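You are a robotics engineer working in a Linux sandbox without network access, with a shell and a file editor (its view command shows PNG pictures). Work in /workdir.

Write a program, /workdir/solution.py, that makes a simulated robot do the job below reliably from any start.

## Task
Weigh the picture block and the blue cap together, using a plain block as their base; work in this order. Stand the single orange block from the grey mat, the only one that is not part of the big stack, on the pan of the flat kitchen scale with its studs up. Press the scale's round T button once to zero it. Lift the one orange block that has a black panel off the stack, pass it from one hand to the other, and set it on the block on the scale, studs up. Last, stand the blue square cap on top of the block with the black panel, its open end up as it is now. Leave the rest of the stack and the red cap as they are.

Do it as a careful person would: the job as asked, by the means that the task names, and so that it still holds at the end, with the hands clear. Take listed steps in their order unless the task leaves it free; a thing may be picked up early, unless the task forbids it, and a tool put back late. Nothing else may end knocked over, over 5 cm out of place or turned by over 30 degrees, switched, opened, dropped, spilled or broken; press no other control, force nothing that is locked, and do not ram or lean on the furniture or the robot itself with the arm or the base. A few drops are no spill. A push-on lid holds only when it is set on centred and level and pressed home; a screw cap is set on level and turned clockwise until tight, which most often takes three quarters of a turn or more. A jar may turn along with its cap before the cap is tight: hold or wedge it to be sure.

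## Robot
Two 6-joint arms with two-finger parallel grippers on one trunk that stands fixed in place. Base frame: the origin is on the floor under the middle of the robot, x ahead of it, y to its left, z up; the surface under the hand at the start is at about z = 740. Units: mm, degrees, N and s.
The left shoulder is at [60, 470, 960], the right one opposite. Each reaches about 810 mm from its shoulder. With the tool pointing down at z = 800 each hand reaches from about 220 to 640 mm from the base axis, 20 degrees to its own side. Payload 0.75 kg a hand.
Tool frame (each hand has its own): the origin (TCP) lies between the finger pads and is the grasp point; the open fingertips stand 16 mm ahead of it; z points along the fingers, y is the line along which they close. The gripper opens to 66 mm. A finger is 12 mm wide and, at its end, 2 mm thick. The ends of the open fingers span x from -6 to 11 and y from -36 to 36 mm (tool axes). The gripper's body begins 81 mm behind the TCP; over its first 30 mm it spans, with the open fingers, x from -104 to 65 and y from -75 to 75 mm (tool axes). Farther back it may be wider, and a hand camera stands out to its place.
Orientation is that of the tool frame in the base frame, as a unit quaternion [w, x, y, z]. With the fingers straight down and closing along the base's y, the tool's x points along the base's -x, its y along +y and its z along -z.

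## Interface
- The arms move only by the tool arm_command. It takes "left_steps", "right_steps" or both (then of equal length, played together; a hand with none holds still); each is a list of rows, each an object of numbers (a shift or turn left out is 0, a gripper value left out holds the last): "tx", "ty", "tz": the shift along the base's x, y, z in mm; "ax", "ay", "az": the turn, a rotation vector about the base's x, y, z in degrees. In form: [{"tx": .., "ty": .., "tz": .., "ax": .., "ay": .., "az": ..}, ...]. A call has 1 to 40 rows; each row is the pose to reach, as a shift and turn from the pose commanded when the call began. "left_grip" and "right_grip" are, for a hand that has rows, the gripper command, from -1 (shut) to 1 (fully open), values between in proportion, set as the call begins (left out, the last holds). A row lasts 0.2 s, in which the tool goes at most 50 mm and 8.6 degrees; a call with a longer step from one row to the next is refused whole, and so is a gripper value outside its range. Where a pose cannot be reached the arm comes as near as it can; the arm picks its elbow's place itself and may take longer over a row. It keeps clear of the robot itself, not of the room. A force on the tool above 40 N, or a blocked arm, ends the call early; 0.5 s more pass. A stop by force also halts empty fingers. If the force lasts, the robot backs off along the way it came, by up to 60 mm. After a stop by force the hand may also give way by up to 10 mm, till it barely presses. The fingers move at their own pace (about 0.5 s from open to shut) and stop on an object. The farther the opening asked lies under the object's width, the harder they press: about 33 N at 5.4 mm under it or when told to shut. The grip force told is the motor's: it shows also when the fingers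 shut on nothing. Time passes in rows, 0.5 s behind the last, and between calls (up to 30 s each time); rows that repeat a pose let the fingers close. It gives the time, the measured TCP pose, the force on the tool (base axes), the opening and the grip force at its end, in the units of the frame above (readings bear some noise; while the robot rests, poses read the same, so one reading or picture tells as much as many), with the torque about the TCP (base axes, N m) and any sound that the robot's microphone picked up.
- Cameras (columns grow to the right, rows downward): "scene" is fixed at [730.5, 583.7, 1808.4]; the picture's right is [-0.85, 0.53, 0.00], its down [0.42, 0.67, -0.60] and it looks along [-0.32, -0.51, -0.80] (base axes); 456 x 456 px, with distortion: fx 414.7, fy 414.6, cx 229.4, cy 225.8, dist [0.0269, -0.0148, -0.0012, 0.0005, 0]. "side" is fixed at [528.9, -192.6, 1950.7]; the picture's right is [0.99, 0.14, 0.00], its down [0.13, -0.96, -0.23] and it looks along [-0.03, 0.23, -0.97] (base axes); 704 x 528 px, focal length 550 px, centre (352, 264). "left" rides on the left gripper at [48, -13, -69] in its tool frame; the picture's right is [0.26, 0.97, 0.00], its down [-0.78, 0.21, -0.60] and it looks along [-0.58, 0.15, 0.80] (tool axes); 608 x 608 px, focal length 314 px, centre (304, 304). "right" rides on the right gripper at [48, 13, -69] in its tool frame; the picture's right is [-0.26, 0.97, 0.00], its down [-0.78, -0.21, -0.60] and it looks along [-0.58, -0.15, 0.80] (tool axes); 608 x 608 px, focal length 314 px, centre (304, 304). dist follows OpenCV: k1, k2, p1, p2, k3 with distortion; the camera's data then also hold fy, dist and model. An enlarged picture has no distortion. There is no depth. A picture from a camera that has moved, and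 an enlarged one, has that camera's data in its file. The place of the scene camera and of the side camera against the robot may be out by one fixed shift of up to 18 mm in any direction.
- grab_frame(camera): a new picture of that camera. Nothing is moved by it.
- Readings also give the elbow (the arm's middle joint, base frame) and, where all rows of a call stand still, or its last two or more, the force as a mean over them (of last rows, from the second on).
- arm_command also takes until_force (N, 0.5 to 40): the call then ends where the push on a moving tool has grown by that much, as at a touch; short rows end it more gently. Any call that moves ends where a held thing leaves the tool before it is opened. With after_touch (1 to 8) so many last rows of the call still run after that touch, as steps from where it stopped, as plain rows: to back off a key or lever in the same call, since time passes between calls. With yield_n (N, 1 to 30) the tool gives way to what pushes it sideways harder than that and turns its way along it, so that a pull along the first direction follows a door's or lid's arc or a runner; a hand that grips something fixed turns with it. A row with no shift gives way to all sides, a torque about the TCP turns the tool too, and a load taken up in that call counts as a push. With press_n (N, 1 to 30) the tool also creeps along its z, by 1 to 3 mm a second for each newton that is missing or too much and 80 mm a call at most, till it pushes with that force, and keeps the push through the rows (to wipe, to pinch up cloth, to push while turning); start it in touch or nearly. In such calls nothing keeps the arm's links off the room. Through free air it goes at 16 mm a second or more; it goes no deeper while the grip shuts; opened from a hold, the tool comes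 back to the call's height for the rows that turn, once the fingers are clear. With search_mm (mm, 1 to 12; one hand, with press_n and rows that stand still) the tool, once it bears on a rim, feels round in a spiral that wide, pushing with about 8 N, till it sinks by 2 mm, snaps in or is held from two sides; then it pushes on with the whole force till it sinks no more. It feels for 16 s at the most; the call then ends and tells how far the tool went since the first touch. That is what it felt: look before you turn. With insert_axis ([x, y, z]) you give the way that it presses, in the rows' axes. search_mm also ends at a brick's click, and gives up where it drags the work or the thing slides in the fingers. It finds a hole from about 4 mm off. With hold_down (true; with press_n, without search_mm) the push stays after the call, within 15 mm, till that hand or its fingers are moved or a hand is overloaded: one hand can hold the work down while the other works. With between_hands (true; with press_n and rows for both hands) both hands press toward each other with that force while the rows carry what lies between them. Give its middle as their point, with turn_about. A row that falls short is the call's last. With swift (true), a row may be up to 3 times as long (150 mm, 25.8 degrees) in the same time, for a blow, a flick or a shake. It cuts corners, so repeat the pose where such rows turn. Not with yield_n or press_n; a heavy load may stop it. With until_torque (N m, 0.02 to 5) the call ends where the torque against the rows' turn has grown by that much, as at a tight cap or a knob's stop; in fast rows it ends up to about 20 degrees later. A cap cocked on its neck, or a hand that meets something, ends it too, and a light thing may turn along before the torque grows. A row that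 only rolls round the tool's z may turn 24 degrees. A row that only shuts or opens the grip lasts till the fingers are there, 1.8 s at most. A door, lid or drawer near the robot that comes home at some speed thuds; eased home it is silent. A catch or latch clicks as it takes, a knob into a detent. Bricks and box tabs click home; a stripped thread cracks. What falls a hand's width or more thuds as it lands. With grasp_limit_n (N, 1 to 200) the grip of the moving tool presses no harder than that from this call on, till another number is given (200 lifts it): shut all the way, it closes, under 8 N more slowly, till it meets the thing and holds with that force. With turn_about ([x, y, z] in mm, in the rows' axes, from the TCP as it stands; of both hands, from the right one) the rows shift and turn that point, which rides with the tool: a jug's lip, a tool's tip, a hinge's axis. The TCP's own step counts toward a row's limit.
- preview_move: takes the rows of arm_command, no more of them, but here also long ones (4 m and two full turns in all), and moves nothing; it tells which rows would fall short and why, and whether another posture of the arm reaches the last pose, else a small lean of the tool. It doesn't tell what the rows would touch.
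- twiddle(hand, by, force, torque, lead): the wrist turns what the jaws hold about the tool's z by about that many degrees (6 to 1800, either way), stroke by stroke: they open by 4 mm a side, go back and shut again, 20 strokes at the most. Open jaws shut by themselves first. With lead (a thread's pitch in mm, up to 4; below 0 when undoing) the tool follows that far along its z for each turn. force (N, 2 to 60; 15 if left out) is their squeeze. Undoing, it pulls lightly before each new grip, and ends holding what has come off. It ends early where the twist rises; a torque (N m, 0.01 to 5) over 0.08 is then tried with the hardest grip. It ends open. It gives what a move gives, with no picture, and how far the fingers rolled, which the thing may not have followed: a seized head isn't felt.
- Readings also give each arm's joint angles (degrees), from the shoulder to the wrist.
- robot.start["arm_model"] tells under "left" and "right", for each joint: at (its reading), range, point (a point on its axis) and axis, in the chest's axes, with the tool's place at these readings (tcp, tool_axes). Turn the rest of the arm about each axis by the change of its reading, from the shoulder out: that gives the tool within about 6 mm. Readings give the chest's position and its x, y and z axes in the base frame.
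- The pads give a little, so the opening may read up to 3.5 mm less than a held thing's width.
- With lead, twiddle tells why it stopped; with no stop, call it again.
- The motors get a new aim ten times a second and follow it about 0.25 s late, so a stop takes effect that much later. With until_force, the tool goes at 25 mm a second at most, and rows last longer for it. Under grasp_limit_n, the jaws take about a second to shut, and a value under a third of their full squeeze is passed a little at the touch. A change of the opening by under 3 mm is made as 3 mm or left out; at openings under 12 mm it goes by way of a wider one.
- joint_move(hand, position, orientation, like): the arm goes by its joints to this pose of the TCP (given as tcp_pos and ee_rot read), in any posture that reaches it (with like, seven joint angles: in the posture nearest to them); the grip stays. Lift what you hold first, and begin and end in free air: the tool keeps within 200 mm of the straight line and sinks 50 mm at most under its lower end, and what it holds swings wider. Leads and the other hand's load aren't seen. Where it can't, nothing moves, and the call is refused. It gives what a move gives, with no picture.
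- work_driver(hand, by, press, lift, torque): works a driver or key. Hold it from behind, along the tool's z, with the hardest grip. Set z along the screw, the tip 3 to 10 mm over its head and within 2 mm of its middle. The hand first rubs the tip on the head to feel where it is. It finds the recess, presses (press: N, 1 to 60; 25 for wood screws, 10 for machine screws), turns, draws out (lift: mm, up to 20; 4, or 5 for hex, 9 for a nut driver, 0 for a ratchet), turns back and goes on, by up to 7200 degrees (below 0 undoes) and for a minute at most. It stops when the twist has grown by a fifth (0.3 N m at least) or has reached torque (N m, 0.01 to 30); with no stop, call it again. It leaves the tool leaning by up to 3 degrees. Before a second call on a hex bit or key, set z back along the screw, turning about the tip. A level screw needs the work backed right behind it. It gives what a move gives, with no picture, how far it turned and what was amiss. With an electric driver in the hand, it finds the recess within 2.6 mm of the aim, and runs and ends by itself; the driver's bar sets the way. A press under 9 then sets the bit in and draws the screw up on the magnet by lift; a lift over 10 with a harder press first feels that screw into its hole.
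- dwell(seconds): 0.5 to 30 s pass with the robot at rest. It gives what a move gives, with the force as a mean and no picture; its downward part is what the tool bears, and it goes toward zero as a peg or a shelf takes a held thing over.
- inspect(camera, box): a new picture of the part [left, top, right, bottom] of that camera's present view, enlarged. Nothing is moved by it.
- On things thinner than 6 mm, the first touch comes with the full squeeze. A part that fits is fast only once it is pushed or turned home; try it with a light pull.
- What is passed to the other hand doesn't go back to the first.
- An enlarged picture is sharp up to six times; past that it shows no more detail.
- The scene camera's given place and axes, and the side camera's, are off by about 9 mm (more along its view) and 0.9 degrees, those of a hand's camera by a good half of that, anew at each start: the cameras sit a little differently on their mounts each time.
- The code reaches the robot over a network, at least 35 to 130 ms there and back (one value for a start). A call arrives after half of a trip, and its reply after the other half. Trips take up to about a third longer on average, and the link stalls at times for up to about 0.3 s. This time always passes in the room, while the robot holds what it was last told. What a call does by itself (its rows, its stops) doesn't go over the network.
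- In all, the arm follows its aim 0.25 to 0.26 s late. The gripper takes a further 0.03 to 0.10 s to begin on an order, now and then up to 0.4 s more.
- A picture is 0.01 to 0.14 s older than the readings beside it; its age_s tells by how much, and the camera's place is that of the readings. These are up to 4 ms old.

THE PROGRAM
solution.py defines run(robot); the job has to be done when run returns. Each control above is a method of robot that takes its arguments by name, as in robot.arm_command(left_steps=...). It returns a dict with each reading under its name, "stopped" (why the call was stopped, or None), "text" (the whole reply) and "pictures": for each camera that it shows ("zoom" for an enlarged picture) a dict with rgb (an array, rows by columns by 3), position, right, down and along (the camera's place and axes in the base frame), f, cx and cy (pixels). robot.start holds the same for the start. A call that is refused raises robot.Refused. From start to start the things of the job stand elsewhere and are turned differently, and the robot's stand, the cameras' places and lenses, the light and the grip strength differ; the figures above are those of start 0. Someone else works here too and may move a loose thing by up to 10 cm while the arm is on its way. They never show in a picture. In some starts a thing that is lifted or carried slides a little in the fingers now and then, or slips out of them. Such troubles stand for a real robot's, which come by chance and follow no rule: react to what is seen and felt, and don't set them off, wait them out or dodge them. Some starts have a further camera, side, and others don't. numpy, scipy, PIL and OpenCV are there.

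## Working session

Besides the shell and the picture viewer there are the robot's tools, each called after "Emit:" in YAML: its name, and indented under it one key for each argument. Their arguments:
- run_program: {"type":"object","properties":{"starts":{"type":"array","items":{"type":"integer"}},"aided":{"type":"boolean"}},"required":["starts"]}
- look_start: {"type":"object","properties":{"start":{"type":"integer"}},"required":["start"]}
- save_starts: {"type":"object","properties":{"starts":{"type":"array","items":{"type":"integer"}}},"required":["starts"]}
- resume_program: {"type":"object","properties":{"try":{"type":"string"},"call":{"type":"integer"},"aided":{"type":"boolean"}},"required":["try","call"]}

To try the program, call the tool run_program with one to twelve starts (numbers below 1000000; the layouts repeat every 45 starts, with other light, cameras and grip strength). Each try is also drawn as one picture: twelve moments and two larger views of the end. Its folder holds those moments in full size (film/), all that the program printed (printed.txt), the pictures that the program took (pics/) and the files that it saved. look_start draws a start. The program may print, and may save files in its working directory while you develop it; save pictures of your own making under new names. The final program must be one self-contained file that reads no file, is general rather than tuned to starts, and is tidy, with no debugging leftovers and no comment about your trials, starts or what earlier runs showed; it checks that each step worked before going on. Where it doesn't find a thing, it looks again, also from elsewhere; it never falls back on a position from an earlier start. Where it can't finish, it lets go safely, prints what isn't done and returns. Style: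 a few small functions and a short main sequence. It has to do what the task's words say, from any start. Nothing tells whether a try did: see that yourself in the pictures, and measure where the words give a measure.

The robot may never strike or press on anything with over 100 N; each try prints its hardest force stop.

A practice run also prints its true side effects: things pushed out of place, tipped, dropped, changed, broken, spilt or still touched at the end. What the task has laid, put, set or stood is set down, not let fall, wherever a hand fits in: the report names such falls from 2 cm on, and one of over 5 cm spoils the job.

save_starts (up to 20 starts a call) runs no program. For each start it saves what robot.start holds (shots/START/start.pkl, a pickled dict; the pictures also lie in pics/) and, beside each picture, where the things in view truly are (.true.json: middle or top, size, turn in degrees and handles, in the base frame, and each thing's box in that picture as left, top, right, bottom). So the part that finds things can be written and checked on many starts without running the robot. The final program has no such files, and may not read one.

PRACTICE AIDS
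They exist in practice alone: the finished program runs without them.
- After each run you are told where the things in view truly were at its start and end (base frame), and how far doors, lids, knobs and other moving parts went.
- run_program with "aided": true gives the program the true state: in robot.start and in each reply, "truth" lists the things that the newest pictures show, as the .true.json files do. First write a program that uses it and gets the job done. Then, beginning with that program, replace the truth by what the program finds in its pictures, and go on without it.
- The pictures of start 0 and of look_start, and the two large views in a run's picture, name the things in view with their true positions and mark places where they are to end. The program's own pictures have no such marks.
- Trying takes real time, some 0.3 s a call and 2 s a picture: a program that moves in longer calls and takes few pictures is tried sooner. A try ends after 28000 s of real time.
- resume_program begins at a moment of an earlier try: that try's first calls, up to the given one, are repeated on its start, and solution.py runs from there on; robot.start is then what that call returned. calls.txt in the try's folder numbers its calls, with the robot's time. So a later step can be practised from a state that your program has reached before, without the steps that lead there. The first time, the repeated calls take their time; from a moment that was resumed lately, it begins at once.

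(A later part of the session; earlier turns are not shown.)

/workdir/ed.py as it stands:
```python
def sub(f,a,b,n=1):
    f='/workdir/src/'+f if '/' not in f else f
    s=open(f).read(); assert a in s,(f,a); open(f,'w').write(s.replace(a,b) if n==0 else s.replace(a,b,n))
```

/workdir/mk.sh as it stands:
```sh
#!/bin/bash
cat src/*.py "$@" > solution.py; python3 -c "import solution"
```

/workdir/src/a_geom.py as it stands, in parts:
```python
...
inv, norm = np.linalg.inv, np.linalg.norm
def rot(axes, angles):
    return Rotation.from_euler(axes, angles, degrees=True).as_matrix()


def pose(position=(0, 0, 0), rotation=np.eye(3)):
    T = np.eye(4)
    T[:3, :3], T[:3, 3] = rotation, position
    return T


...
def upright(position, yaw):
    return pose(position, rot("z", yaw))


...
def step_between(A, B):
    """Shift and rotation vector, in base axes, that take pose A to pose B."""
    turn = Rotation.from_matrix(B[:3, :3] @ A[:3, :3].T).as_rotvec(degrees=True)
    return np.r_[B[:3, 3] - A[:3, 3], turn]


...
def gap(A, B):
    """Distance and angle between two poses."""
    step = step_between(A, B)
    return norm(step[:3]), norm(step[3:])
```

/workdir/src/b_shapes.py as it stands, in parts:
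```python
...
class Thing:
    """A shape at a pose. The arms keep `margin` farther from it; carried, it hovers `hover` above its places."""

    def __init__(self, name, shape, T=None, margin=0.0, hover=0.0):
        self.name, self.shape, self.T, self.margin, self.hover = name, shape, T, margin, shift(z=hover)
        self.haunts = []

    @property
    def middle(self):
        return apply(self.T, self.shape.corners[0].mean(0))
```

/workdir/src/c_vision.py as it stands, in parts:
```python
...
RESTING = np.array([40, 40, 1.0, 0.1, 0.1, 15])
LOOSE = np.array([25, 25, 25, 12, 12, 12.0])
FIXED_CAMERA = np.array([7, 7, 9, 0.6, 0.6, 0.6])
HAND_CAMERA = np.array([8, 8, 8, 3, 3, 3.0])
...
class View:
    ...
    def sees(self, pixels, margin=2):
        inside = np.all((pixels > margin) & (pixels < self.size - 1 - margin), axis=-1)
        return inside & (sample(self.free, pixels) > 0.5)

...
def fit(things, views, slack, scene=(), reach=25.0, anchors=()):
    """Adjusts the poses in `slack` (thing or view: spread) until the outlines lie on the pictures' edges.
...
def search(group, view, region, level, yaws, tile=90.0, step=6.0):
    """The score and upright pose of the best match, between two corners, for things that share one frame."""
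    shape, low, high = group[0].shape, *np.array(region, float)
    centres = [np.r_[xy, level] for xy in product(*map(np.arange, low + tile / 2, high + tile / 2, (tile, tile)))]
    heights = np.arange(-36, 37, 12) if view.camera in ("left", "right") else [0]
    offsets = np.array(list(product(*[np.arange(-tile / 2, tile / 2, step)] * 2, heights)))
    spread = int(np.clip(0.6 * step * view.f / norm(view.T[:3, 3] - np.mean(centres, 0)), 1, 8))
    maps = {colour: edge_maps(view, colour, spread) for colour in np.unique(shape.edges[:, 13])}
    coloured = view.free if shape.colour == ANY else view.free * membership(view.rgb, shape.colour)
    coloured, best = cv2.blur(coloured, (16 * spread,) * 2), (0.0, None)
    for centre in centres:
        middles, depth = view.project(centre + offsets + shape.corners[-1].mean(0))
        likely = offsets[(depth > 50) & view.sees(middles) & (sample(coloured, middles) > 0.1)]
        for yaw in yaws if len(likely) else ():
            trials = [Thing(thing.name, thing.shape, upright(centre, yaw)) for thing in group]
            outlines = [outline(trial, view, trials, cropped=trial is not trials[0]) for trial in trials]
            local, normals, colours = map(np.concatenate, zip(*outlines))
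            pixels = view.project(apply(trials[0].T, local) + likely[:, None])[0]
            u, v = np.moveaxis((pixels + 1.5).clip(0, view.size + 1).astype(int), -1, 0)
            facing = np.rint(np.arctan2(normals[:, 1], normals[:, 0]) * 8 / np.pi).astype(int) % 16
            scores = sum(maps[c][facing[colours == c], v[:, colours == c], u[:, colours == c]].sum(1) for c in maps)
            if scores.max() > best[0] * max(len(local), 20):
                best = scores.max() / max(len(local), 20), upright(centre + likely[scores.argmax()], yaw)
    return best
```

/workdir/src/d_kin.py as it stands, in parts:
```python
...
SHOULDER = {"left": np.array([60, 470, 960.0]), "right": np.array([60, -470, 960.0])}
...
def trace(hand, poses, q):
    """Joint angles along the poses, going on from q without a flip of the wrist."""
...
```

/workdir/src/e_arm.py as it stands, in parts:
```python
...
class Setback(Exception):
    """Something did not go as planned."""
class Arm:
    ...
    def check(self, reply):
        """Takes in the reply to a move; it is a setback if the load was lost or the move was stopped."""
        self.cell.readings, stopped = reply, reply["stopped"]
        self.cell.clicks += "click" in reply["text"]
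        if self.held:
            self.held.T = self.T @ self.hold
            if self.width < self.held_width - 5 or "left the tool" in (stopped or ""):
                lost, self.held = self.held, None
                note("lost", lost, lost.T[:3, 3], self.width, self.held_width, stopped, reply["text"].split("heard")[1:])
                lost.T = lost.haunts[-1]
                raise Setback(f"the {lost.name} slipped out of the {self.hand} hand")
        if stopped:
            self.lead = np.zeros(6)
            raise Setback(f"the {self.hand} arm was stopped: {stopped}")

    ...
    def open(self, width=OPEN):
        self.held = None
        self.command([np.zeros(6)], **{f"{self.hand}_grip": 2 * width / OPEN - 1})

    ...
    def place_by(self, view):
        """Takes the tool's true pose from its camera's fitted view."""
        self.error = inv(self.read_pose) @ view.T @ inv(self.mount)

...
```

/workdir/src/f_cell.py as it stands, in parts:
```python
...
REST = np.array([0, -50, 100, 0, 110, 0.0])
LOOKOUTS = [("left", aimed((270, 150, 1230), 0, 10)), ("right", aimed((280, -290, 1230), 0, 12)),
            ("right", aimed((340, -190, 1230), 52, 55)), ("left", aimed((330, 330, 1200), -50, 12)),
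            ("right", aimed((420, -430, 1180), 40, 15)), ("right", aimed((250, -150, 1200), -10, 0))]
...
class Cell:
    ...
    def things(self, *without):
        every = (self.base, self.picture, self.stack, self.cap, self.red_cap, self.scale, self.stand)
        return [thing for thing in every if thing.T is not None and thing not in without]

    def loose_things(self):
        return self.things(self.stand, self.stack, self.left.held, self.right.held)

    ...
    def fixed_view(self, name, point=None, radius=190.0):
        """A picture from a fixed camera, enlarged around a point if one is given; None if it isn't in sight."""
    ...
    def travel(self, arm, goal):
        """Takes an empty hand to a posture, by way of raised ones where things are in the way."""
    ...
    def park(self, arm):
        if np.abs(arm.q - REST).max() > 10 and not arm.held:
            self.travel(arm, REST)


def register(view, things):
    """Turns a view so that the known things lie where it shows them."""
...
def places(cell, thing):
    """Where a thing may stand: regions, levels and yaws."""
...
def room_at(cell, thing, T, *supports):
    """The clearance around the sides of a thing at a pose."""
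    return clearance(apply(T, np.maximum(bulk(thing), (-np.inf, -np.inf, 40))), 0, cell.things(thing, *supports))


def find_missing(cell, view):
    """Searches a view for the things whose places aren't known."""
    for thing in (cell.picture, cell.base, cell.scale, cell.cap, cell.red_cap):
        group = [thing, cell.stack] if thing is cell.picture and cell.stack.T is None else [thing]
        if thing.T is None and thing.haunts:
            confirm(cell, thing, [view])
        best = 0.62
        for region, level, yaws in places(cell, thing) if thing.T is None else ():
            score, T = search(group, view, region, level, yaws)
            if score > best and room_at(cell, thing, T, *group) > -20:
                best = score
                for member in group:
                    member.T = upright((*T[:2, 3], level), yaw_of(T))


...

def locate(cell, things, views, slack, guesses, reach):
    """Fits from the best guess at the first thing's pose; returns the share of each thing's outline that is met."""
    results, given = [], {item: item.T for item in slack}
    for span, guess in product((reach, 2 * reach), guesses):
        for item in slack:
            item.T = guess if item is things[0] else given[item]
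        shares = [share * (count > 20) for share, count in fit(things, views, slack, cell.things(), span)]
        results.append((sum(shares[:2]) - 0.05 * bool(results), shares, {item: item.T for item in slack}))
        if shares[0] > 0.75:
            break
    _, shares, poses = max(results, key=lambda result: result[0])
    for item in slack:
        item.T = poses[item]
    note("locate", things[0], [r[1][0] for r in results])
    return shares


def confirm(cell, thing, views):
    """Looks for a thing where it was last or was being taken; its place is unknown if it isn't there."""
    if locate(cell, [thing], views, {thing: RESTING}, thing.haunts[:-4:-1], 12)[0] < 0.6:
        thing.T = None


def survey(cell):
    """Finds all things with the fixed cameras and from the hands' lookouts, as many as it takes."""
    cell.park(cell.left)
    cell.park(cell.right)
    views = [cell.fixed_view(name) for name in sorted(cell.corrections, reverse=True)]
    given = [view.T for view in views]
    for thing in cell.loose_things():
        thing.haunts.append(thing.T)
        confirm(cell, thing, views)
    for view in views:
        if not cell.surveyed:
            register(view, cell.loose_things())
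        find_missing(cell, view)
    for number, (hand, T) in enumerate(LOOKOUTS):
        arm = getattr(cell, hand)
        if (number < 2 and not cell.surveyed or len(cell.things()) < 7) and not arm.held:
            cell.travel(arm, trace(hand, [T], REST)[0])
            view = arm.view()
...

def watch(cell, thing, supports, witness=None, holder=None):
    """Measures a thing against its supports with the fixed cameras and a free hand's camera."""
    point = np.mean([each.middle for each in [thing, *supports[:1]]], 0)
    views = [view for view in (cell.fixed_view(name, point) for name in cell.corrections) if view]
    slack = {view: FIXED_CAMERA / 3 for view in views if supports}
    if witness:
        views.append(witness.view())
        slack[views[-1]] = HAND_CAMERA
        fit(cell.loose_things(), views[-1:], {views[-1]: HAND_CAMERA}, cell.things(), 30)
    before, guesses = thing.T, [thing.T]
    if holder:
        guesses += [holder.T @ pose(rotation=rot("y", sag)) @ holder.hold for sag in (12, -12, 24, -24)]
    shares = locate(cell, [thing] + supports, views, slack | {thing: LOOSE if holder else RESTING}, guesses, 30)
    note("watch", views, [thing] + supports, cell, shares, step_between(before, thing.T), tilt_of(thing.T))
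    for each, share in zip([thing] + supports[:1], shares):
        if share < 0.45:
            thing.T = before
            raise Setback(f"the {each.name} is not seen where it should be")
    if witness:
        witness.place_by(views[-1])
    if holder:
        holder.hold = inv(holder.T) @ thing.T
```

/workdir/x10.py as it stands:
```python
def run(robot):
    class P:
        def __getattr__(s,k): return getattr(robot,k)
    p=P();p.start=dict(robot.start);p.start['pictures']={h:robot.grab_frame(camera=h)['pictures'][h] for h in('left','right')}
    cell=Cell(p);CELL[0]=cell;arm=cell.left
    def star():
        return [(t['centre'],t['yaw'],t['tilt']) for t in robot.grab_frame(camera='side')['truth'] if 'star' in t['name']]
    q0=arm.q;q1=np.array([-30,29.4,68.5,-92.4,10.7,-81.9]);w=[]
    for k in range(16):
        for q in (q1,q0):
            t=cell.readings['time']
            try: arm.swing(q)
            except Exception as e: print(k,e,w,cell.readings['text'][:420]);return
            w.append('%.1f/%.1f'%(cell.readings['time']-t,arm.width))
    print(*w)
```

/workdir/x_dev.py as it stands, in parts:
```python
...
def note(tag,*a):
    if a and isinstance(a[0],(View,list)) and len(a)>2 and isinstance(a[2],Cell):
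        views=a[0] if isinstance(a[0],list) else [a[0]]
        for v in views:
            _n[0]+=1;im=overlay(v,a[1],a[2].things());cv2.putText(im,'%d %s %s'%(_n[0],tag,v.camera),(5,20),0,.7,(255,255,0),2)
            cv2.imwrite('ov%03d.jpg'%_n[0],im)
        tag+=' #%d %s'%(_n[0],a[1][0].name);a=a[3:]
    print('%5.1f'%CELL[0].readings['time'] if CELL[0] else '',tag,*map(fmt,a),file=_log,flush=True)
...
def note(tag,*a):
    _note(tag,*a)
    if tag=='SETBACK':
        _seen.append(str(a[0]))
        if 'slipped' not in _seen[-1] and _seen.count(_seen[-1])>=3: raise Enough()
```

Emit:
resume_program:
  try: "026_start12"
  call: 120
  aided: true

```text
start 12: the program ran to its end; ended at 159 s after 4 calls; force stops 0; side effects: none; picture: runs/034_start12/film.png
truly, at the start (base frame, mm): block middle [666.0, -207.0, 803.0], turned 88.0 degrees; scale pan top [316.0, 50.0, 758.0], turned -90.0 degrees; star block middle [744.0, 283.0, 962.0], turned -93.0 degrees; cap marker middle [306.0, -272.0, 787.0], turned 85.0 degrees; cap marker middle [308.0, 270.0, 787.0], turned -90.0 degrees
truly, at the end (base frame, mm): block middle [330.0, 64.0, 821.0], turned 40.0 degrees; star block middle [747.0, 110.0, 803.0], turned -100.0 degrees; cap marker middle [306.0, -272.0, 787.0], turned 85.0 degrees; block middle [747.0, 387.0, 962.0], turned -93.0 degrees; block middle [743.0, 283.0, 860.0], turned -93.0 degrees; block middle [748.0, 385.0, 860.0], turned -93.0 degrees; block middle [752.0, 489.0, 962.0], turned -93.0 degrees; block middle [948.0, 273.0, 860.0], turned -93.0 degrees; block middle [752.0, 489.0, 860.0], turned -93.0 degrees; block middle [953.0, 377.0, 860.0], turned -93.0 degrees
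0 the left arm was stopped: stopped (left hand): the held thing left the tool; the commanded pose is now the measured one ['1.7/51.7'] time: 159.1
left_tcp_pos: [675.7, 149.1, 1108.9]
left_ee_rot: [0.114, 0.747, -0.177, 0.631]
left_wrist_force: [-2.8, 2.5, 1.1]
left_moment: [0.12, 0.06, 0.29]
left_gripper_width: 0.0
left_grasp_force: 23.4
left_joint angles: [29.1, 30.1, 0.0, 68.6, 106.0, -5.6, 71.8]
left_elbow: [235.9, 371.9, 1190.0]
right_tcp_pos: [168.1, -470.1, 1201.7]
right_ee_rot: [0.17, 0.002, 0.985, 0.0]
right_wrist_force: [-0.3, 2.3, 5.4]
ri
```

Emit:
resume_program:
  try: "026_start12"
  call: 120
  aided: true

```text
start 12: the program ran to its end; ended at 194 s after 34 calls; force stops 0; side effects: star blockf2 is still touched; picture: runs/035_start12/film.png
truly, at the start (base frame, mm): block middle [666.0, -207.0, 803.0], turned 88.0 degrees; scale pan top [316.0, 50.0, 758.0], turned -90.0 degrees; star block middle [744.0, 283.0, 962.0], turned -93.0 degrees; cap marker middle [306.0, -272.0, 787.0], turned 85.0 degrees; cap marker middle [308.0, 270.0, 787.0], turned -90.0 degrees
truly, at the end (base frame, mm): block middle [330.0, 64.0, 821.0], turned 40.0 degrees; star block middle [735.0, 155.0, 1035.0], turned -109.0 degrees; cap marker middle [306.0, -272.0, 787.0], turned 85.0 degrees; block middle [747.0, 387.0, 962.0], turned -93.0 degrees; block middle [743.0, 283.0, 860.0], turned -93.0 degrees; block middle [748.0, 385.0, 860.0], turned -93.0 degrees; block middle [752.0, 489.0, 962.0], turned -93.0 degrees; block middle [948.0, 273.0, 860.0], turned -93.0 degrees; block middle [752.0, 489.0, 860.0], turned -93.0 degrees; block middle [953.0, 377.0, 860.0], turned -93.0 degrees; block middle [957.0, 479.0, 962.0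], turned -93.0 degrees
1.7/51.7 1.2/51.7 1.2/51.7 1.1/51.7 1.2/51.7 1.1/51.7 1.2/51.7 1.2/51.7 1.1/51.7 1.2/51.7 1.1/51.9 1.2/51.9 1.2/51.9 1.1/51.2 1.2/51.2 1.1/51.2 1.2/51.2 1.2/51.2 1.1/51.2 1.2/51.2 1.1/51.4 1.2/51.4 1.2/50.4 1.1/50.4 1.2/50.4 1.1/50.4 1.2/50.4 1.2/50.4 1.1/50.4 1.2/50.4 1.2/50.4 1.1/49.4
```

```bash
cd /workdir && for s in 17 18 3; do t=$(grep " carry " runs/026_start$s/log.txt | sed -n 2p | awk '{print $1}'); echo $s $t; awk -v t=$t '$2>t-0.2 && $2<t+8' runs/026_start$s/calls.txt | head -4; done; sed -i 's/q1=np.array(\[-30,29.4,68.5,-92.4,10.7,-81.9\])/q1=q0+(-1.5,0.8,0,16,-22*np.sign(q0[4]),-11);print(q0)/' x10.py; ./mk.sh x_dev.py x10.py
```

```text
17 125.0
102 125.0 s arm_command
103 129.9 s arm_command
104 131.2 s joint_move
18 124.2
104 124.2 s arm_command
105 127.2 s arm_command
106 128.4 s joint_move
3 124.8
116 124.8 s arm_command
117 129.0 s arm_command
118 130.2 s joint_move
```

Emit:
resume_program:
  try: "026_start18"
  call: 105
  aided: true

```text
start 18: the program ran to its end; ended at 166 s after 34 calls; force stops 0; side effects: star blockf2 is still touched; picture: runs/036_start18/film.png
truly, at the start (base frame, mm): block middle [677.0, -156.0, 803.0], turned -53.0 degrees; scale pan top [398.0, 9.0, 758.0], turned -90.0 degrees; scale tare button middle [294.0, -46.0, 759.0], slid to -0.0 (shut 0.0, open 2.0); star block middle [744.0, 283.0, 962.0], turned -93.0 degrees; cap marker middle [296.0, -211.0, 787.0], turned -147.0 degrees
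truly, at the end (base frame, mm): block middle [403.0, 11.0, 821.0], turned 9.0 degrees; scale pan top [398.0, 9.0, 758.0], turned -90.0 degrees; scale tare button middle [294.0, -46.0, 759.0], slid to -0.0 (shut 0.0, open 2.0); star block middle [745.0, 165.0, 1047.0], turned -106.0 degrees; cap marker middle [296.0, -211.0, 787.0], turned -147.0 degrees; block middle [747.0, 386.0, 962.0], turned -93.0 degrees; block middle [743.0, 283.0, 860.0], turned -93.0 degrees; block middle [748.0, 385.0, 860.0], turned -93.0 degrees; block middle [752.0, 489.0, 962.0], turned -93.0 degrees; block middle [948.0, 273.0, 860.0], turned -93.0 degrees; block middle [752.0, 489.0, 860.0], turned -93.0 degrees; block middle [953.0, 377.0, 860.0], turned -93.0 degrees; block middle [957.0, 479.0, 962.0], turned -93.0 degrees; cap marker middle [390.0, 229.0, 787.0], turned -90.0 degrees; block middle [757.0, 592.0, 962.0], turned -93.0 degrees
truly, parts that move: scale tare button slides from 0 (shut) to 2 (open) mm: -0 at the start, -0 to 2 on the way, -0 at the end
[-27.6  27.8  69.5  63.8  10.6 114.9]
1.7/51.4 1.2/51.4 1.2/51.4 1.2/51.6 1.2/51.6 1.2/51.6 1.2/51.6 1.2/51.6 1.2/51.8 1.3/51.8 1.2/51.8 1.1/51.8 1.2/51.8 1.2/51.8 1.2/51.8 1.2/51.8 1.1/51.8 1.2/51.8 1.2/51.9 1.2/51.9 1.2/51.9 1.2/51.9 1.2/51.9 1.2/52.0 1.2/52.0 1.2/52.0 1.2/52.0 1.2/52.0 1.4/52.0 1.2/52.0 1.1/52.0 1.2/52.0
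```

Emit:
resume_program:
  try: "026_start18"
  call: 105
  aided: true

```text
start 18: the program ran to its end; ended at 166 s after 34 calls; force stops 0; side effects: star blockf2 is still touched; picture: runs/037_start18/film.png
truly, at the start (base frame, mm): block middle [677.0, -156.0, 803.0], turned -53.0 degrees; scale pan top [398.0, 9.0, 758.0], turned -90.0 degrees; scale tare button middle [294.0, -46.0, 759.0], slid to -0.0 (shut 0.0, open 2.0); star block middle [744.0, 283.0, 962.0], turned -93.0 degrees; cap marker middle [296.0, -211.0, 787.0], turned -147.0 degrees
truly, at the end (base frame, mm): block middle [403.0, 11.0, 821.0], turned 9.0 degrees; scale tare button middle [294.0, -46.0, 759.0], slid to -0.0 (shut 0.0, open 2.0); star block middle [744.0, 166.0, 1045.0], turned -106.0 degrees; cap marker middle [296.0, -211.0, 787.0], turned -147.0 degrees; block middle [747.0, 386.0, 962.0], turned -93.0 degrees; block middle [743.0, 283.0, 860.0], turned -93.0 degrees; block middle [748.0, 385.0, 860.0], turned -93.0 degrees; block middle [752.0, 489.0, 962.0], turned -93.0 degrees; block middle [948.0, 273.0, 860.0], turned -93.0 degrees; block middle [752.0, 489.0, 860.0], turned -93.0 degrees; block middle [953.0, 377.0, 860.0], turned -93.0 degrees; block middle [957.0, 479.0, 962.0], turned -93.0 degrees; cap marker middle [390.0, 229.0, 787.0], turned -90.0 degrees; block middle [757.0, 592.0, 962.0], turned -93.0 degrees
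truly, parts that move: scale tare button slides from 0 (shut) to 2 (open) mm: -0 at the start, -0 to -0 on the way, -0 at the end
[-27.6  27.8  69.5  63.8  10.6 114.9]
1.8/51.4 1.1/51.4 1.2/51.4 1.2/51.6 1.2/51.6 1.2/51.6 1.2/51.6 1.2/51.6 1.1/51.8 1.4/51.8 1.2/51.8 1.1/51.8 1.2/51.8 1.2/51.8 1.2/51.8 1.2/51.8 1.2/51.8 1.1/51.8 1.2/51.9 1.2/51.9 1.2/51.9 1.1/51.9 1.3/52.0 1.2/52.0 1.2/52.0 1.2/52.0 1.2/52.0 1.2/52.0 1.4/52.0 1.2/52.0 1.1/52.0 1.2/52.0
```

Emit:
resume_program:
  try: "026_start17"
  call: 103
  aided: true

```text
start 17: the program ran to its end; ended at 171 s after 34 calls; force stops 0; side effects: star blockf2 is still touched; picture: runs/038_start17/film.png
truly, at the start (base frame, mm): block middle [550.0, -373.0, 803.0], turned -80.0 degrees; scale pan top [348.0, -16.0, 758.0], turned -90.0 degrees; scale tare button middle [244.0, -71.0, 759.0], slid to -0.0 (shut 0.0, open 2.0); star block middle [694.0, 183.0, 962.0], turned -93.0 degrees; cap marker middle [253.0, -306.0, 787.0], turned 91.0 degrees
truly, at the end (base frame, mm): block middle [359.0, -15.0, 821.0], turned 20.0 degrees; scale pan top [348.0, -16.0, 758.0], turned -90.0 degrees; scale tare button middle [244.0, -71.0, 759.0], slid to -0.0 (shut 0.0, open 2.0); star block middle [695.0, 48.0, 1054.0], turned -117.0 degrees; cap marker middle [253.0, -306.0, 787.0], turned 91.0 degrees; block middle [697.0, 286.0, 962.0], turned -93.0 degrees; block middle [693.0, 183.0, 860.0], turned -93.0 degrees; block middle [702.0, 389.0, 962.0], turned -93.0 degrees; block middle [898.0, 173.0, 860.0], turned -93.0 degrees; block middle [903.0, 277.0, 860.0], turned -93.0 degrees; block middle [907.0, 379.0, 962.0], turned -93.0 degrees; block middle [707.0, 492.0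, 962.0], turned -93.0 degrees
truly, parts that move: scale tare button slides from 0 (shut) to 2 (open) mm: -0 at the start, -0 to 2 on the way, -0 at the end
[-37.7  31.1  65.8  83.3  10.4  99.1]
2.0/51.5 1.3/51.5 1.2/51.5 1.3/51.5 1.2/51.6 1.3/51.6 1.3/51.6 1.3/51.6 1.2/51.6 1.3/51.7 1.2/51.7 1.3/51.7 1.2/51.7 1.3/51.7 1.3/51.7 1.2/51.7 1.3/51.7 1.2/51.7 1.3/51.7 1.3/51.7 1.2/51.9 1.2/51.9 1.4/51.9 1.2/51.9 1.3/51.9 1.2/51.9 1.3/52.0 1.2/52.0 1.3/52.0 1.2/52.0 1.3/52.0 1.2/52.1
```

Emit:
resume_program:
  try: "026_start17"
  call: 103
  aided: true

```text
start 17: the program ran to its end; ended at 171 s after 34 calls; force stops 0; side effects: star blockf2 is still touched; picture: runs/039_start17/film.png
truly, at the start (base frame, mm): block middle [550.0, -373.0, 803.0], turned -80.0 degrees; scale pan top [348.0, -16.0, 758.0], turned -90.0 degrees; scale tare button middle [244.0, -71.0, 759.0], slid to -0.0 (shut 0.0, open 2.0); star block middle [694.0, 183.0, 962.0], turned -93.0 degrees; cap marker middle [253.0, -306.0, 787.0], turned 91.0 degrees
truly, at the end (base frame, mm): block middle [359.0, -15.0, 821.0], turned 20.0 degrees; scale tare button middle [244.0, -71.0, 759.0], slid to -0.0 (shut 0.0, open 2.0); star block middle [695.0, 50.0, 1050.0], turned -116.0 degrees; cap marker middle [253.0, -306.0, 787.0], turned 91.0 degrees; block middle [697.0, 286.0, 962.0], turned -93.0 degrees; block middle [693.0, 183.0, 860.0], turned -93.0 degrees; block middle [698.0, 285.0, 860.0], turned -93.0 degrees; block middle [702.0, 389.0, 962.0], turned -93.0 degrees; block middle [898.0, 173.0, 860.0], turned -93.0 degrees; block middle [903.0, 277.0, 860.0], turned -93.0 degrees; block middle [907.0, 379.0, 962.0], turned -93.0 degrees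; block middle [707.0, 492.0, 962.0], turned -93.0 degrees
truly, parts that move: scale tare button slides from 0 (shut) to 2 (open) mm: -0 at the start, -0 to -0 on the way, -0 at the end
[-37.7  31.1  65.8  83.3  10.4  99.1]
2.0/51.5 1.3/51.5 1.2/51.5 1.3/51.5 1.2/51.6 1.2/51.6 1.4/51.6 1.3/51.6 1.2/51.6 1.3/51.7 1.2/51.7 1.3/51.7 1.2/51.7 1.3/51.7 1.2/51.7 1.3/51.7 1.3/51.7 1.2/51.7 1.3/51.7 1.2/51.7 1.3/51.7 1.2/51.9 1.3/51.9 1.2/51.9 1.3/51.9 1.2/51.9 1.3/52.0 1.2/52.0 1.3/52.0 1.2/52.0 1.3/52.0 1.3/52.0
```

```bash
cd /workdir && grep -l -i "slipped" runs/*/log.txt runs/*/printed.txt 2>/dev/null | tr '\n' ' '; echo; grep -i -B3 "slipped" runs/0[012]*/log.txt | grep -v "^--" | cut -c1-210 | tail -40; ls runs | sed 's/_.*//' | uniq -c | tr '\n' ' '; cat dev.py u.py | head -60
```

```text
runs/020_start25/log.txt runs/022_start0/log.txt runs/022_start24/log.txt runs/022_start4/log.txt runs/026_start12/log.txt runs/026_start19/log.txt runs/020_start25/printed.txt runs/022_start0/printed.txt runs/022_start24/printed.txt runs/022_start4/printed.txt runs/025_start0/printed.txt runs/026_start12/printed.txt runs/026_start19/printed.txt 
runs/020_start25/log.txt- 49.4 sight #6 plain block 1.00 107 [ 2.5  3.2  2.6 -0.3  0.   0.1]
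runs/020_start25/log.txt- 57.4 gripped 51.90 29.20 [ 0.3  0.1 -0.4  0.1 -0.1 -0.1] [ 0.8  0.2 -0.3 -0.2  0.1 -0. ]
runs/020_start25/log.txt- 59.0 carry 1.67 [14.9 34.7 89.2 90.5 21.4 74.7] [ 73.5  35.7  86.  111.1 -64.5 112.3] 0.69
runs/020_start25/log.txt: 64.3 SETBACK the plain block slipped out of the right hand ((block (590.00 -89.00 803.00) -150.00 0) (star block (744.00 383.00 962.00) -93.00 0) (cap marker (257.00 87.00 787.00) -178
runs/020_start25/log.txt-125.6 sight #11 plain block 0.99 164 [10.9 15.   0.  -0.8  1.3  4.2]
runs/020_start25/log.txt-128.2 sight #12 plain block 1.00 142 [-0.7  2.  -0.3 -0.6 -0.3 -0.1]
runs/020_start25/log.txt-134.6 gripped 51.90 29.10 [-0.2 -0.  -0.6 -0.2 -0.   0.4] [ 0.4 -0.8 -0.6 -0.  -0.1  0.5]
runs/020_start25/log.txt:136.8 SETBACK the plain block slipped out of the left hand ((block (585.00 -82.00 803.00) -150.00 0) (star block (744.00 383.00 962.00) -93.00 0) (cap marker (257.00 87.00 787.00) -178.
runs/022_start0/log.txt- 34.6 sight #6 plain block 1.00 144 [ 0.6 -2.4 -1.   0.   0.   0.1]
runs/022_start0/log.txt- 40.3 gripped 51.80 32.70 [ 0.2  0.4 -0.1  0.1 -0.  -0. ] [ 0.7  1.3  0.3 -0.  -0.1  0.2]
runs/022_start0/log.txt- 42.8 carry 0.39 [  12.2   34.5   96.2  -65.8  -36.6 -133. ] [  26.5   30.3   99.   -98.   -67.  -125.5] 35.58
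runs/022_start0/log.txt: 43.9 SETBACK the plain block slipped out of the right hand ((block (661.00 -224.00 803.00) 135.00 0) (star block (744.00 233.00 962.00) -93.00 0) (cap marker (350.00 -236.00 787.00) 116
runs/022_start0/log.txt- 70.6 sight #11 plain block 1.00 125 [ 5.3  0.4 -4.3 -0.6  1.4 -1.8]
runs/022_start0/log.txt- 75.3 sight #12 plain block 0.99 112 [-5.4  0.6 -4.2 -1.5 -2.1 -0.3]
runs/022_start0/log.txt- 85.5 gripped 51.50 33.10 [ 0.2 -1.1 -2.3 -0.1  0.2 -0. ] [-1.  -2.9 -1.6 -0.5  0.2 -0.4]
runs/022_start0/log.txt: 87.9 SETBACK the plain block slipped out of the right hand ((block (652.00 -242.00 807.00) 138.00 4) (star block (744.00 233.00 962.00) -93.00 0) (cap marker (350.00 -236.00 787.00) 116
runs/022_start0/log.txt-196.2 sight #36 picture block 0.98 114 [ -0.9 -22.6  -0.    4.4  -3.3  -3.1]
runs/022_start0/log.txt-199.5 sight #37 picture block 0.93 85 [-7.3 -0.6 -4.3 -0.  -0.8 -0. ]
runs/022_start0/log.txt-204.3 gripped 50.50 33.20 [-1.2 -0.1 -0.3  0.2  0.  -0.4] [-0.2  0.2  0.4  0.1 -0.  -0.4]
runs/022_start0/log.txt:206.7 SETBACK the picture block slipped out of the left hand ((block (399.00 -29.00 821.00) -170.00 0) (star block (746.00 235.00 962.00) -92.00 0) (cap marker (350.00 -236.00 787.00) 11
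runs/022_start24/log.txt- 27.8 sight #5 plain block 0.99 160 [-1.  -5.2 -3.7  2.   0.7 -1.8]
runs/022_start24/log.txt- 31.4 sight #6 plain block 1.00 143 [-0.8 -0.3 -0.2 -0.  -0.4 -0.1]
runs/022_start24/log.txt- 36.5 gripped 51.80 33.10 [-0.1  0.4  0.6  0.  -0.5 -0.6] [-0.   0.7  0.6  0.  -0.5 -0.6]
runs/022_start24/log.txt: 38.8 SETBACK the plain block slipped out of the right hand ((block (633.00 -266.00 803.00) 84.00 0) (star block (744.00 233.00 962.00) -93.00 0) (cap marker (282.00 -115.00 787.00) -92
runs/022_start4/log.txt- 24.5 sight #5 plain block 1.00 82 [ 5.9  0.2  0.2 -2.8 -1.4  0.2]
runs/022_start4/log.txt- 28.0 sight #6 plain block 1.00 60 [ 1.4 -1.4  0.1  0.4  0.5  0.7]
runs/022_start4/log.txt- 38.2 gripped 51.30 25.20 [-0.3  0.2 -0.5  0.1  0.5  0. ] [ 0.1 -0.  -0.3 -0.   0.4  0.1]
runs/022_start4/log.txt: 41.6 SETBACK the plain block slipped out of the right hand ((block (556.00 -338.00 803.00) -5.00 0) (star block (694.00 183.00 962.00) -93.00 0) (cap marker (382.00 -435.00 787.00) 63.0
runs/026_start12/log.txt-152.7 carry 2.24 [ -27.7   27.9   69.8 -120.2  -27.1  -62.9] [-32.1  42.4  81.  -98.   39.6 -59.2] 0.69
runs/026_start12/log.txt-157.6 lost picture block [ 700.2   38.2 1028.4] 0.00 51.40 stopped (left hand): the held thing left the tool; the commanded pose is now the measured one (: thud
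runs/026_start12/log.txt-stopped (left hand): the held thing left the tool; the commanded pose is now the measured one)
runs/026_start12/log.txt:157.6 SETBACK the picture block slipped out of the left hand ((block (330.00 64.00 821.00) 40.00 0) (star block (706.00 -33.00 790.00) 89.00 90) (cap marker (306.00 -272.00 787.00) 85.0
runs/026_start12/log.txt-    note("SETBACK", setback, true_brief(cell.robot))
runs/026_start12/log.txt-    ~~~~^^^^^^^^^^^^^^^^^^^^^^^^^^^^^^^^^^^^^^^^^^^^
runs/026_start12/log.txt-  File "solution.py", line 1519, in note
runs/026_start12/log.txt:    if 'slipped' not in _seen[-1] and _seen.count(_seen[-1])>=3: raise Enough()
runs/026_start19/log.txt- 42.9 gripped 52.30 32.50 [ 0.  -0.5 -0.7  0.  -0.   0.1] [ 0.3 -0.3 -1.1 -0.1 -0.   0.3]
runs/026_start19/log.txt- 45.6 carry 0.79 [  35.5   36.2   75.2  -47.6   52.5 -102.2] [  68.2   40.7   63.1  -37.2   45.6 -126.3] 45.41
runs/026_start19/log.txt- 47.4 lost plain block [ 633.1 -185.8  822.5] 0.00 52.30 stopped in row 5 (right hand): the held thing left the tool; the commanded pose is now the measured one ()
runs/026_start19/log.txt: 47.4 SETBACK the plain block slipped out of the right hand ((block (616.00 -209.00 803.00) -20.00 0) (star block (744.00 383.00 962.00) -93.00 0) (cap marker (314.00 -216.00 787.00) 17
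      1 003       1 004       1 005       1 006       8 007       2 008       9 009       2 010       1 011       1 012       1 013       1 014       1 015       1 016       4 017       4 018       1 019       4 020       1 021       8 022       6 023       8 024       4 025       6 026       1 027       1 028       1 029       1 030       1 031       1 032       1 033       1 034       1 035       1 036       1 037       1 038       1 039 import glob,sys
exec(''.join(open(f).read() for f in sorted(glob.glob('/workdir/src/*.py'))))
from u import load,truth,loadpic
def overlay(view,things,scene=(),k=1):
    im=np.ascontiguousarray(view.rgb[:,:,::-1].clip(0,255).astype(np.uint8))
    im=cv2.resize(im,None,fx=k,fy=k,interpolation=cv2.INTER_CUBIC)
    scene=list(things)+[t for t in scene if t not in things]
    for t in things:
        m=match_edges(t,view,scene,3,False)
        if m is None: continue
        e,n=edge_errors(t,view,m)[:2]
        px=(view.project(apply(t.T,m[0]))[0]+.5)*k-.5
        for p,ok in zip(px,m[3]&(abs(e)<.8+n)):
            cv2.circle(im,tuple(np.rint(p*16).astype(int)),20,(0,255,0) if ok else (255,0,255),-1,cv2.LINE_AA,4)
    return im
def sheet(ims,cols,w=None,out='/workdir/v/a.png'):
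    if w: ims=[cv2.resize(im,(w,int(w*im.shape[0]/im.shape[1])),interpolation=cv2.INTER_AREA) for im in ims]
    H=max(i.shape[0] for i in ims);W=max(i.shape[1] for i in ims)
    o=np.zeros(((len(ims)+cols-1)//cols*H,cols*W,3),np.uint8)
    for k,im in enumerate(ims): o[k//cols*H:k//cols*H+im.shape[0],k%cols*W:k%cols*W+im.shape[1]]=im
    cv2.imwrite(out,o)
def truepose(t):
    if 'top' in t: return upright([t['top'][0]-18,t['top'][1],740],t['yaw']+90)
    return upright([*t['centre'][:2],t['foot_top_z'][0]],t['yaw']+90)
np.set_printoptions(precision=1,suppress=True,linewidth=160)

import pickle
def unview(d):
    v=View.__new__(View);v.__dict__.update(d);v.rgb=v.rgb.astype(np.float32);v.free=v.free.astype(np.float32);return v
def fulltruth(s):
    T=truth(s)
    if 'red' not in T: T['red']=dict(centre=[T['pan']['top'][0]-8,T['pan']['top'][1]+220],foot_top_z=[740],yaw=-90)
    return {k:truepose(t) for k,t in T.items()}
import pickle,json,glob,numpy as np,cv2
def load(i): return pickle.load(open(f'/workdir/shots/{i}/start.pkl','rb'))
def truth(i):
    out=[]
    for f in glob.glob(f'/workdir/shots/{i}/pics/*.true.json'):
        for t in json.load(open(f))['things']:
            t=dict(t); t.pop('box',None)
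            if t not in out: out.append(t)
    T={}
    pan=[t for t in out if t['name']=='scale pan'][0]; T['pan']=pan
    for t in out:
        if t['name']=='block' and t['centre'][2]<850: T['block']=t
        if t['name']=='star block': T['star']=t
        if t['name']=='cap marker':
            red=abs(t['centre'][1]-pan['top'][1]-220)<3
            T['red' if red else 'blue']=t
    return T
def loadpic(f):
    p=json.load(open(f.replace('.png','.json')))
    p={k:(np.array(v) if isinstance(v,list) else v) for k,v in p.items()}
    p['rgb']=cv2.imread(f)[:,:,::-1].copy()
    return p
def ray(p,u,v):
    x,y=(u-p['cx'])/p['f'],(v-p['cy'])/p.get('fy',p['f'])
    if 'dist' in p: x,y=cv2.undistortPoints(np.array([[[x,y]]],float),np.eye(3),np.array(p['dist']))[0,0]
    d=p['along']+x*p['right']+y*p['down']; return d/np.linalg.norm(d)
def tri(obs):
```

```bash
cd /workdir && cp -r src src_bak1 && python3 - <<'E'
from ed import sub
# ---- arm
sub('e_arm.py','if self.width < self.held_width - 5 or','if self.width < 0.6 * self.held_width or')
sub('e_arm.py','''note("lost", lost, lost.T[:3, 3], self.width, self.held_width, stopped, reply["text"].split("heard")[1:])''','''note("lost", lost, lost.T[:3, 3], self.width, self.held_width, stopped)''')
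sub('b_shapes.py','''    """A shape at a pose. The arms keep `margin` farther from it; carried, it hovers `hover` above its places."""
''','''    """A shape at a pose, if that is known. The arms keep `margin` farther from it.

    Carried, it hovers `hover` above its places. Its haunts are where it stood or was being taken."""
''')
s=open('src/f_cell.py').read()
a=s.index('def find_missing');b=s.index('def watch(')
s=s[:a]+'''def locate(cell, things, views, slack, guesses, reach):
    """Fits from the best guess at the first pose in `slack`; returns the share of each outline that is met."""
    results, given = [], {item: item.T for item in slack}
    for span, guess in product((reach, 2 * reach), guesses):
        for item, T in (given | {next(iter(slack)): guess}).items():
            item.T = T
        shares = [share * (count > 20) for share, count in fit(things, views, slack, cell.things(), span)]
        results.append((sum(shares[:2]) - 0.05 * bool(results), shares, {item: item.T for item in slack}))
        if shares[0] > 0.75:
            break
    _, shares, poses = max(results, key=lambda result: result[0])
    for item, T in poses.items():
        item.T = T
    note("locate", things[0], [r[1][0] for r in results])
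    return shares


def confirm(cell, thing, views, guesses):
    """Looks for a thing near some poses; its place is unknown if it is at none of them."""
    if not guesses or locate(cell, [thing], views, {thing: RESTING}, guesses, 12)[0] < 0.6:
        thing.T = None


def recheck(cell, thing, views):
    """Keeps a thing's pose if the views show it there, else looks where it has lately been."""
    known = thing.T
    confirm(cell, thing, views, [known] + thing.haunts[:-3:-1])
    note("recheck", thing, thing.T is not None and step_between(known, thing.T))
    if thing.T is None:
        thing.haunts.append(known)
    elif max(gap(known, thing.T)) < 5:
        thing.T = known


def find(cell, thing, view):
    """Searches a view for a thing; at first the picture block is sought together with its stack."""
    group = [thing, cell.stack] if thing is cell.picture and cell.stack.T is None else [thing]
    confirm(cell, thing, [view], thing.haunts[:-4:-1])
    if thing.T is not None:
        return
    finds = [search(group, view, *place) for place in places(cell, thing)]
    finds = [T for score, T in sorted(finds, key=lambda each: -each[0])
             if score > 0.62 and room_at(cell, thing, T, *group) > -20]
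    if cell.surveyed:
        confirm(cell, thing, [view], finds)
    elif finds:
        for member in group:
            member.T = finds[0]


def find_missing(cell, view):
    for thing in cell.missing():
        find(cell, thing, view)


def look_out(cell, arm, T):
    """Searches from a lookout of a hand; returns the view, and its pose as it was given."""
    cell.travel(arm, trace(arm.hand, [T], REST)[0])
    view = arm.view()
    given = view.T
    register(view, cell.loose_things())
    fit(cell.loose_things(), [view], {view: HAND_CAMERA}, cell.things(), 12)
    find_missing(cell, view)
    cell.park(arm)
    return view, given


def fit_map(cell, found, given):
    """Fits newly found things and the views to one another; the first fit also corrects the fixed cameras."""
    views = list(given)
    fixed = [] if cell.surveyed else [view for view in views if view.camera not in SHOULDER]
    slack = dict.fromkeys(found, RESTING * (5, 5, 1, 1, 1, 1)) | dict.fromkeys(fixed, FIXED_CAMERA)
    slack |= {view: HAND_CAMERA for view in views if view.camera in SHOULDER}
    for reach in (35, 12):
        shares = fit(cell.loose_things(), views, slack, cell.things(), reach, given)
        if not cell.surveyed:
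            cell.stack.T = cell.picture.T
    note("map", views, cell.loose_things(), cell, shares, [t.T[:3, 3] for t in cell.loose_things()])
    for view in fixed:
        cell.corrections[view.camera] = view.T @ inv(given[view])


def survey(cell):
    """Checks the known things and finds the others, with the fixed cameras and from as many lookouts as it takes."""
    views = [cell.fixed_view(name) for name in sorted(cell.corrections, reverse=True)]
    given = {view: view.T for view in views}
    for thing in cell.loose_things():
        recheck(cell, thing, views)
    sought = cell.missing()
    for view in views:
        if not cell.surveyed:
            register(view, cell.loose_things())
        find_missing(cell, view)
    for number, (hand, T) in enumerate(LOOKOUTS):
        arm = getattr(cell, hand)
        if (cell.missing() or number < 2 and not cell.surveyed) and not arm.held:
            given.update([look_out(cell, arm, T)])
    needed = [thing.name for thing in cell.missing() if thing is not cell.red_cap]
    if needed:
        raise Setback("not found standing: " + ", ".join(needed))
    if sought:
        fit_map(cell, [thing for thing in sought if thing.T is not None], given)
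    cell.surveyed = True


def sight(cell, arm, things, reach=25.0):
    """Measures the hand's true pose against things that its camera sees."""
    view = arm.view()
    guesses = [view.T @ pose(rotation=rot("xy", turn)) for turn in ((0, 0), (4, 0), (-4, 0), (0, 4), (0, -4))]
    share = locate(cell, things, [view], {view: HAND_CAMERA}, guesses, reach)[0]
    distance, angle = gap(guesses[0], view.T)
    note("sight", view, things, cell, share, 99, step_between(guesses[0], view.T))
    if share < 0.55 or distance > 30 or angle > 12:
        raise Setback(f"the {things[0].name} is not where it was")
    arm.place_by(view)


'''+s[b:]
open('src/f_cell.py','w').write(s)
sub('f_cell.py','slack | {thing: LOOSE if holder else RESTING}, guesses','{thing: LOOSE if holder else RESTING} | slack, guesses')
sub('f_cell.py','''    def loose_things(self):''','''    def missing(self):
        return [thing for thing in (self.picture, self.base, self.scale, self.cap, self.red_cap) if thing.T is None]

    def loose_things(self):''')
sub('c_vision.py','upright(centre + likely[scores.argmax()], yaw)','upright(centre + likely[scores.argmax()] * (1, 1, 0), yaw)')
E
grep -n "register" -A10 src/f_cell.py | head -14
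```

```text
88:def register(view, things):
89-    """Turns a view so that the known things lie where it shows them."""
90-    turns = []
91-    for thing in things:
92-        score, T = search([thing], view, around(thing, 90), thing.T[2, 3], [yaw_of(thing.T)])
93-        if score > 0.55:
94-            sight = thing.middle - view.T[:3, 3]
95-            turns.append(np.cross(unit(sight + T[:3, 3] - thing.T[:3, 3]), unit(sight)))
96-    if turns:
97-        view.T = stepped(view.T, np.r_[0, 0, 0, np.degrees(np.median(turns, 0))])
98-
--
184:    register(view, cell.loose_things())
185-    fit(cell.loose_things(), [view], {view: HAND_CAMERA}, cell.things(), 12)
```

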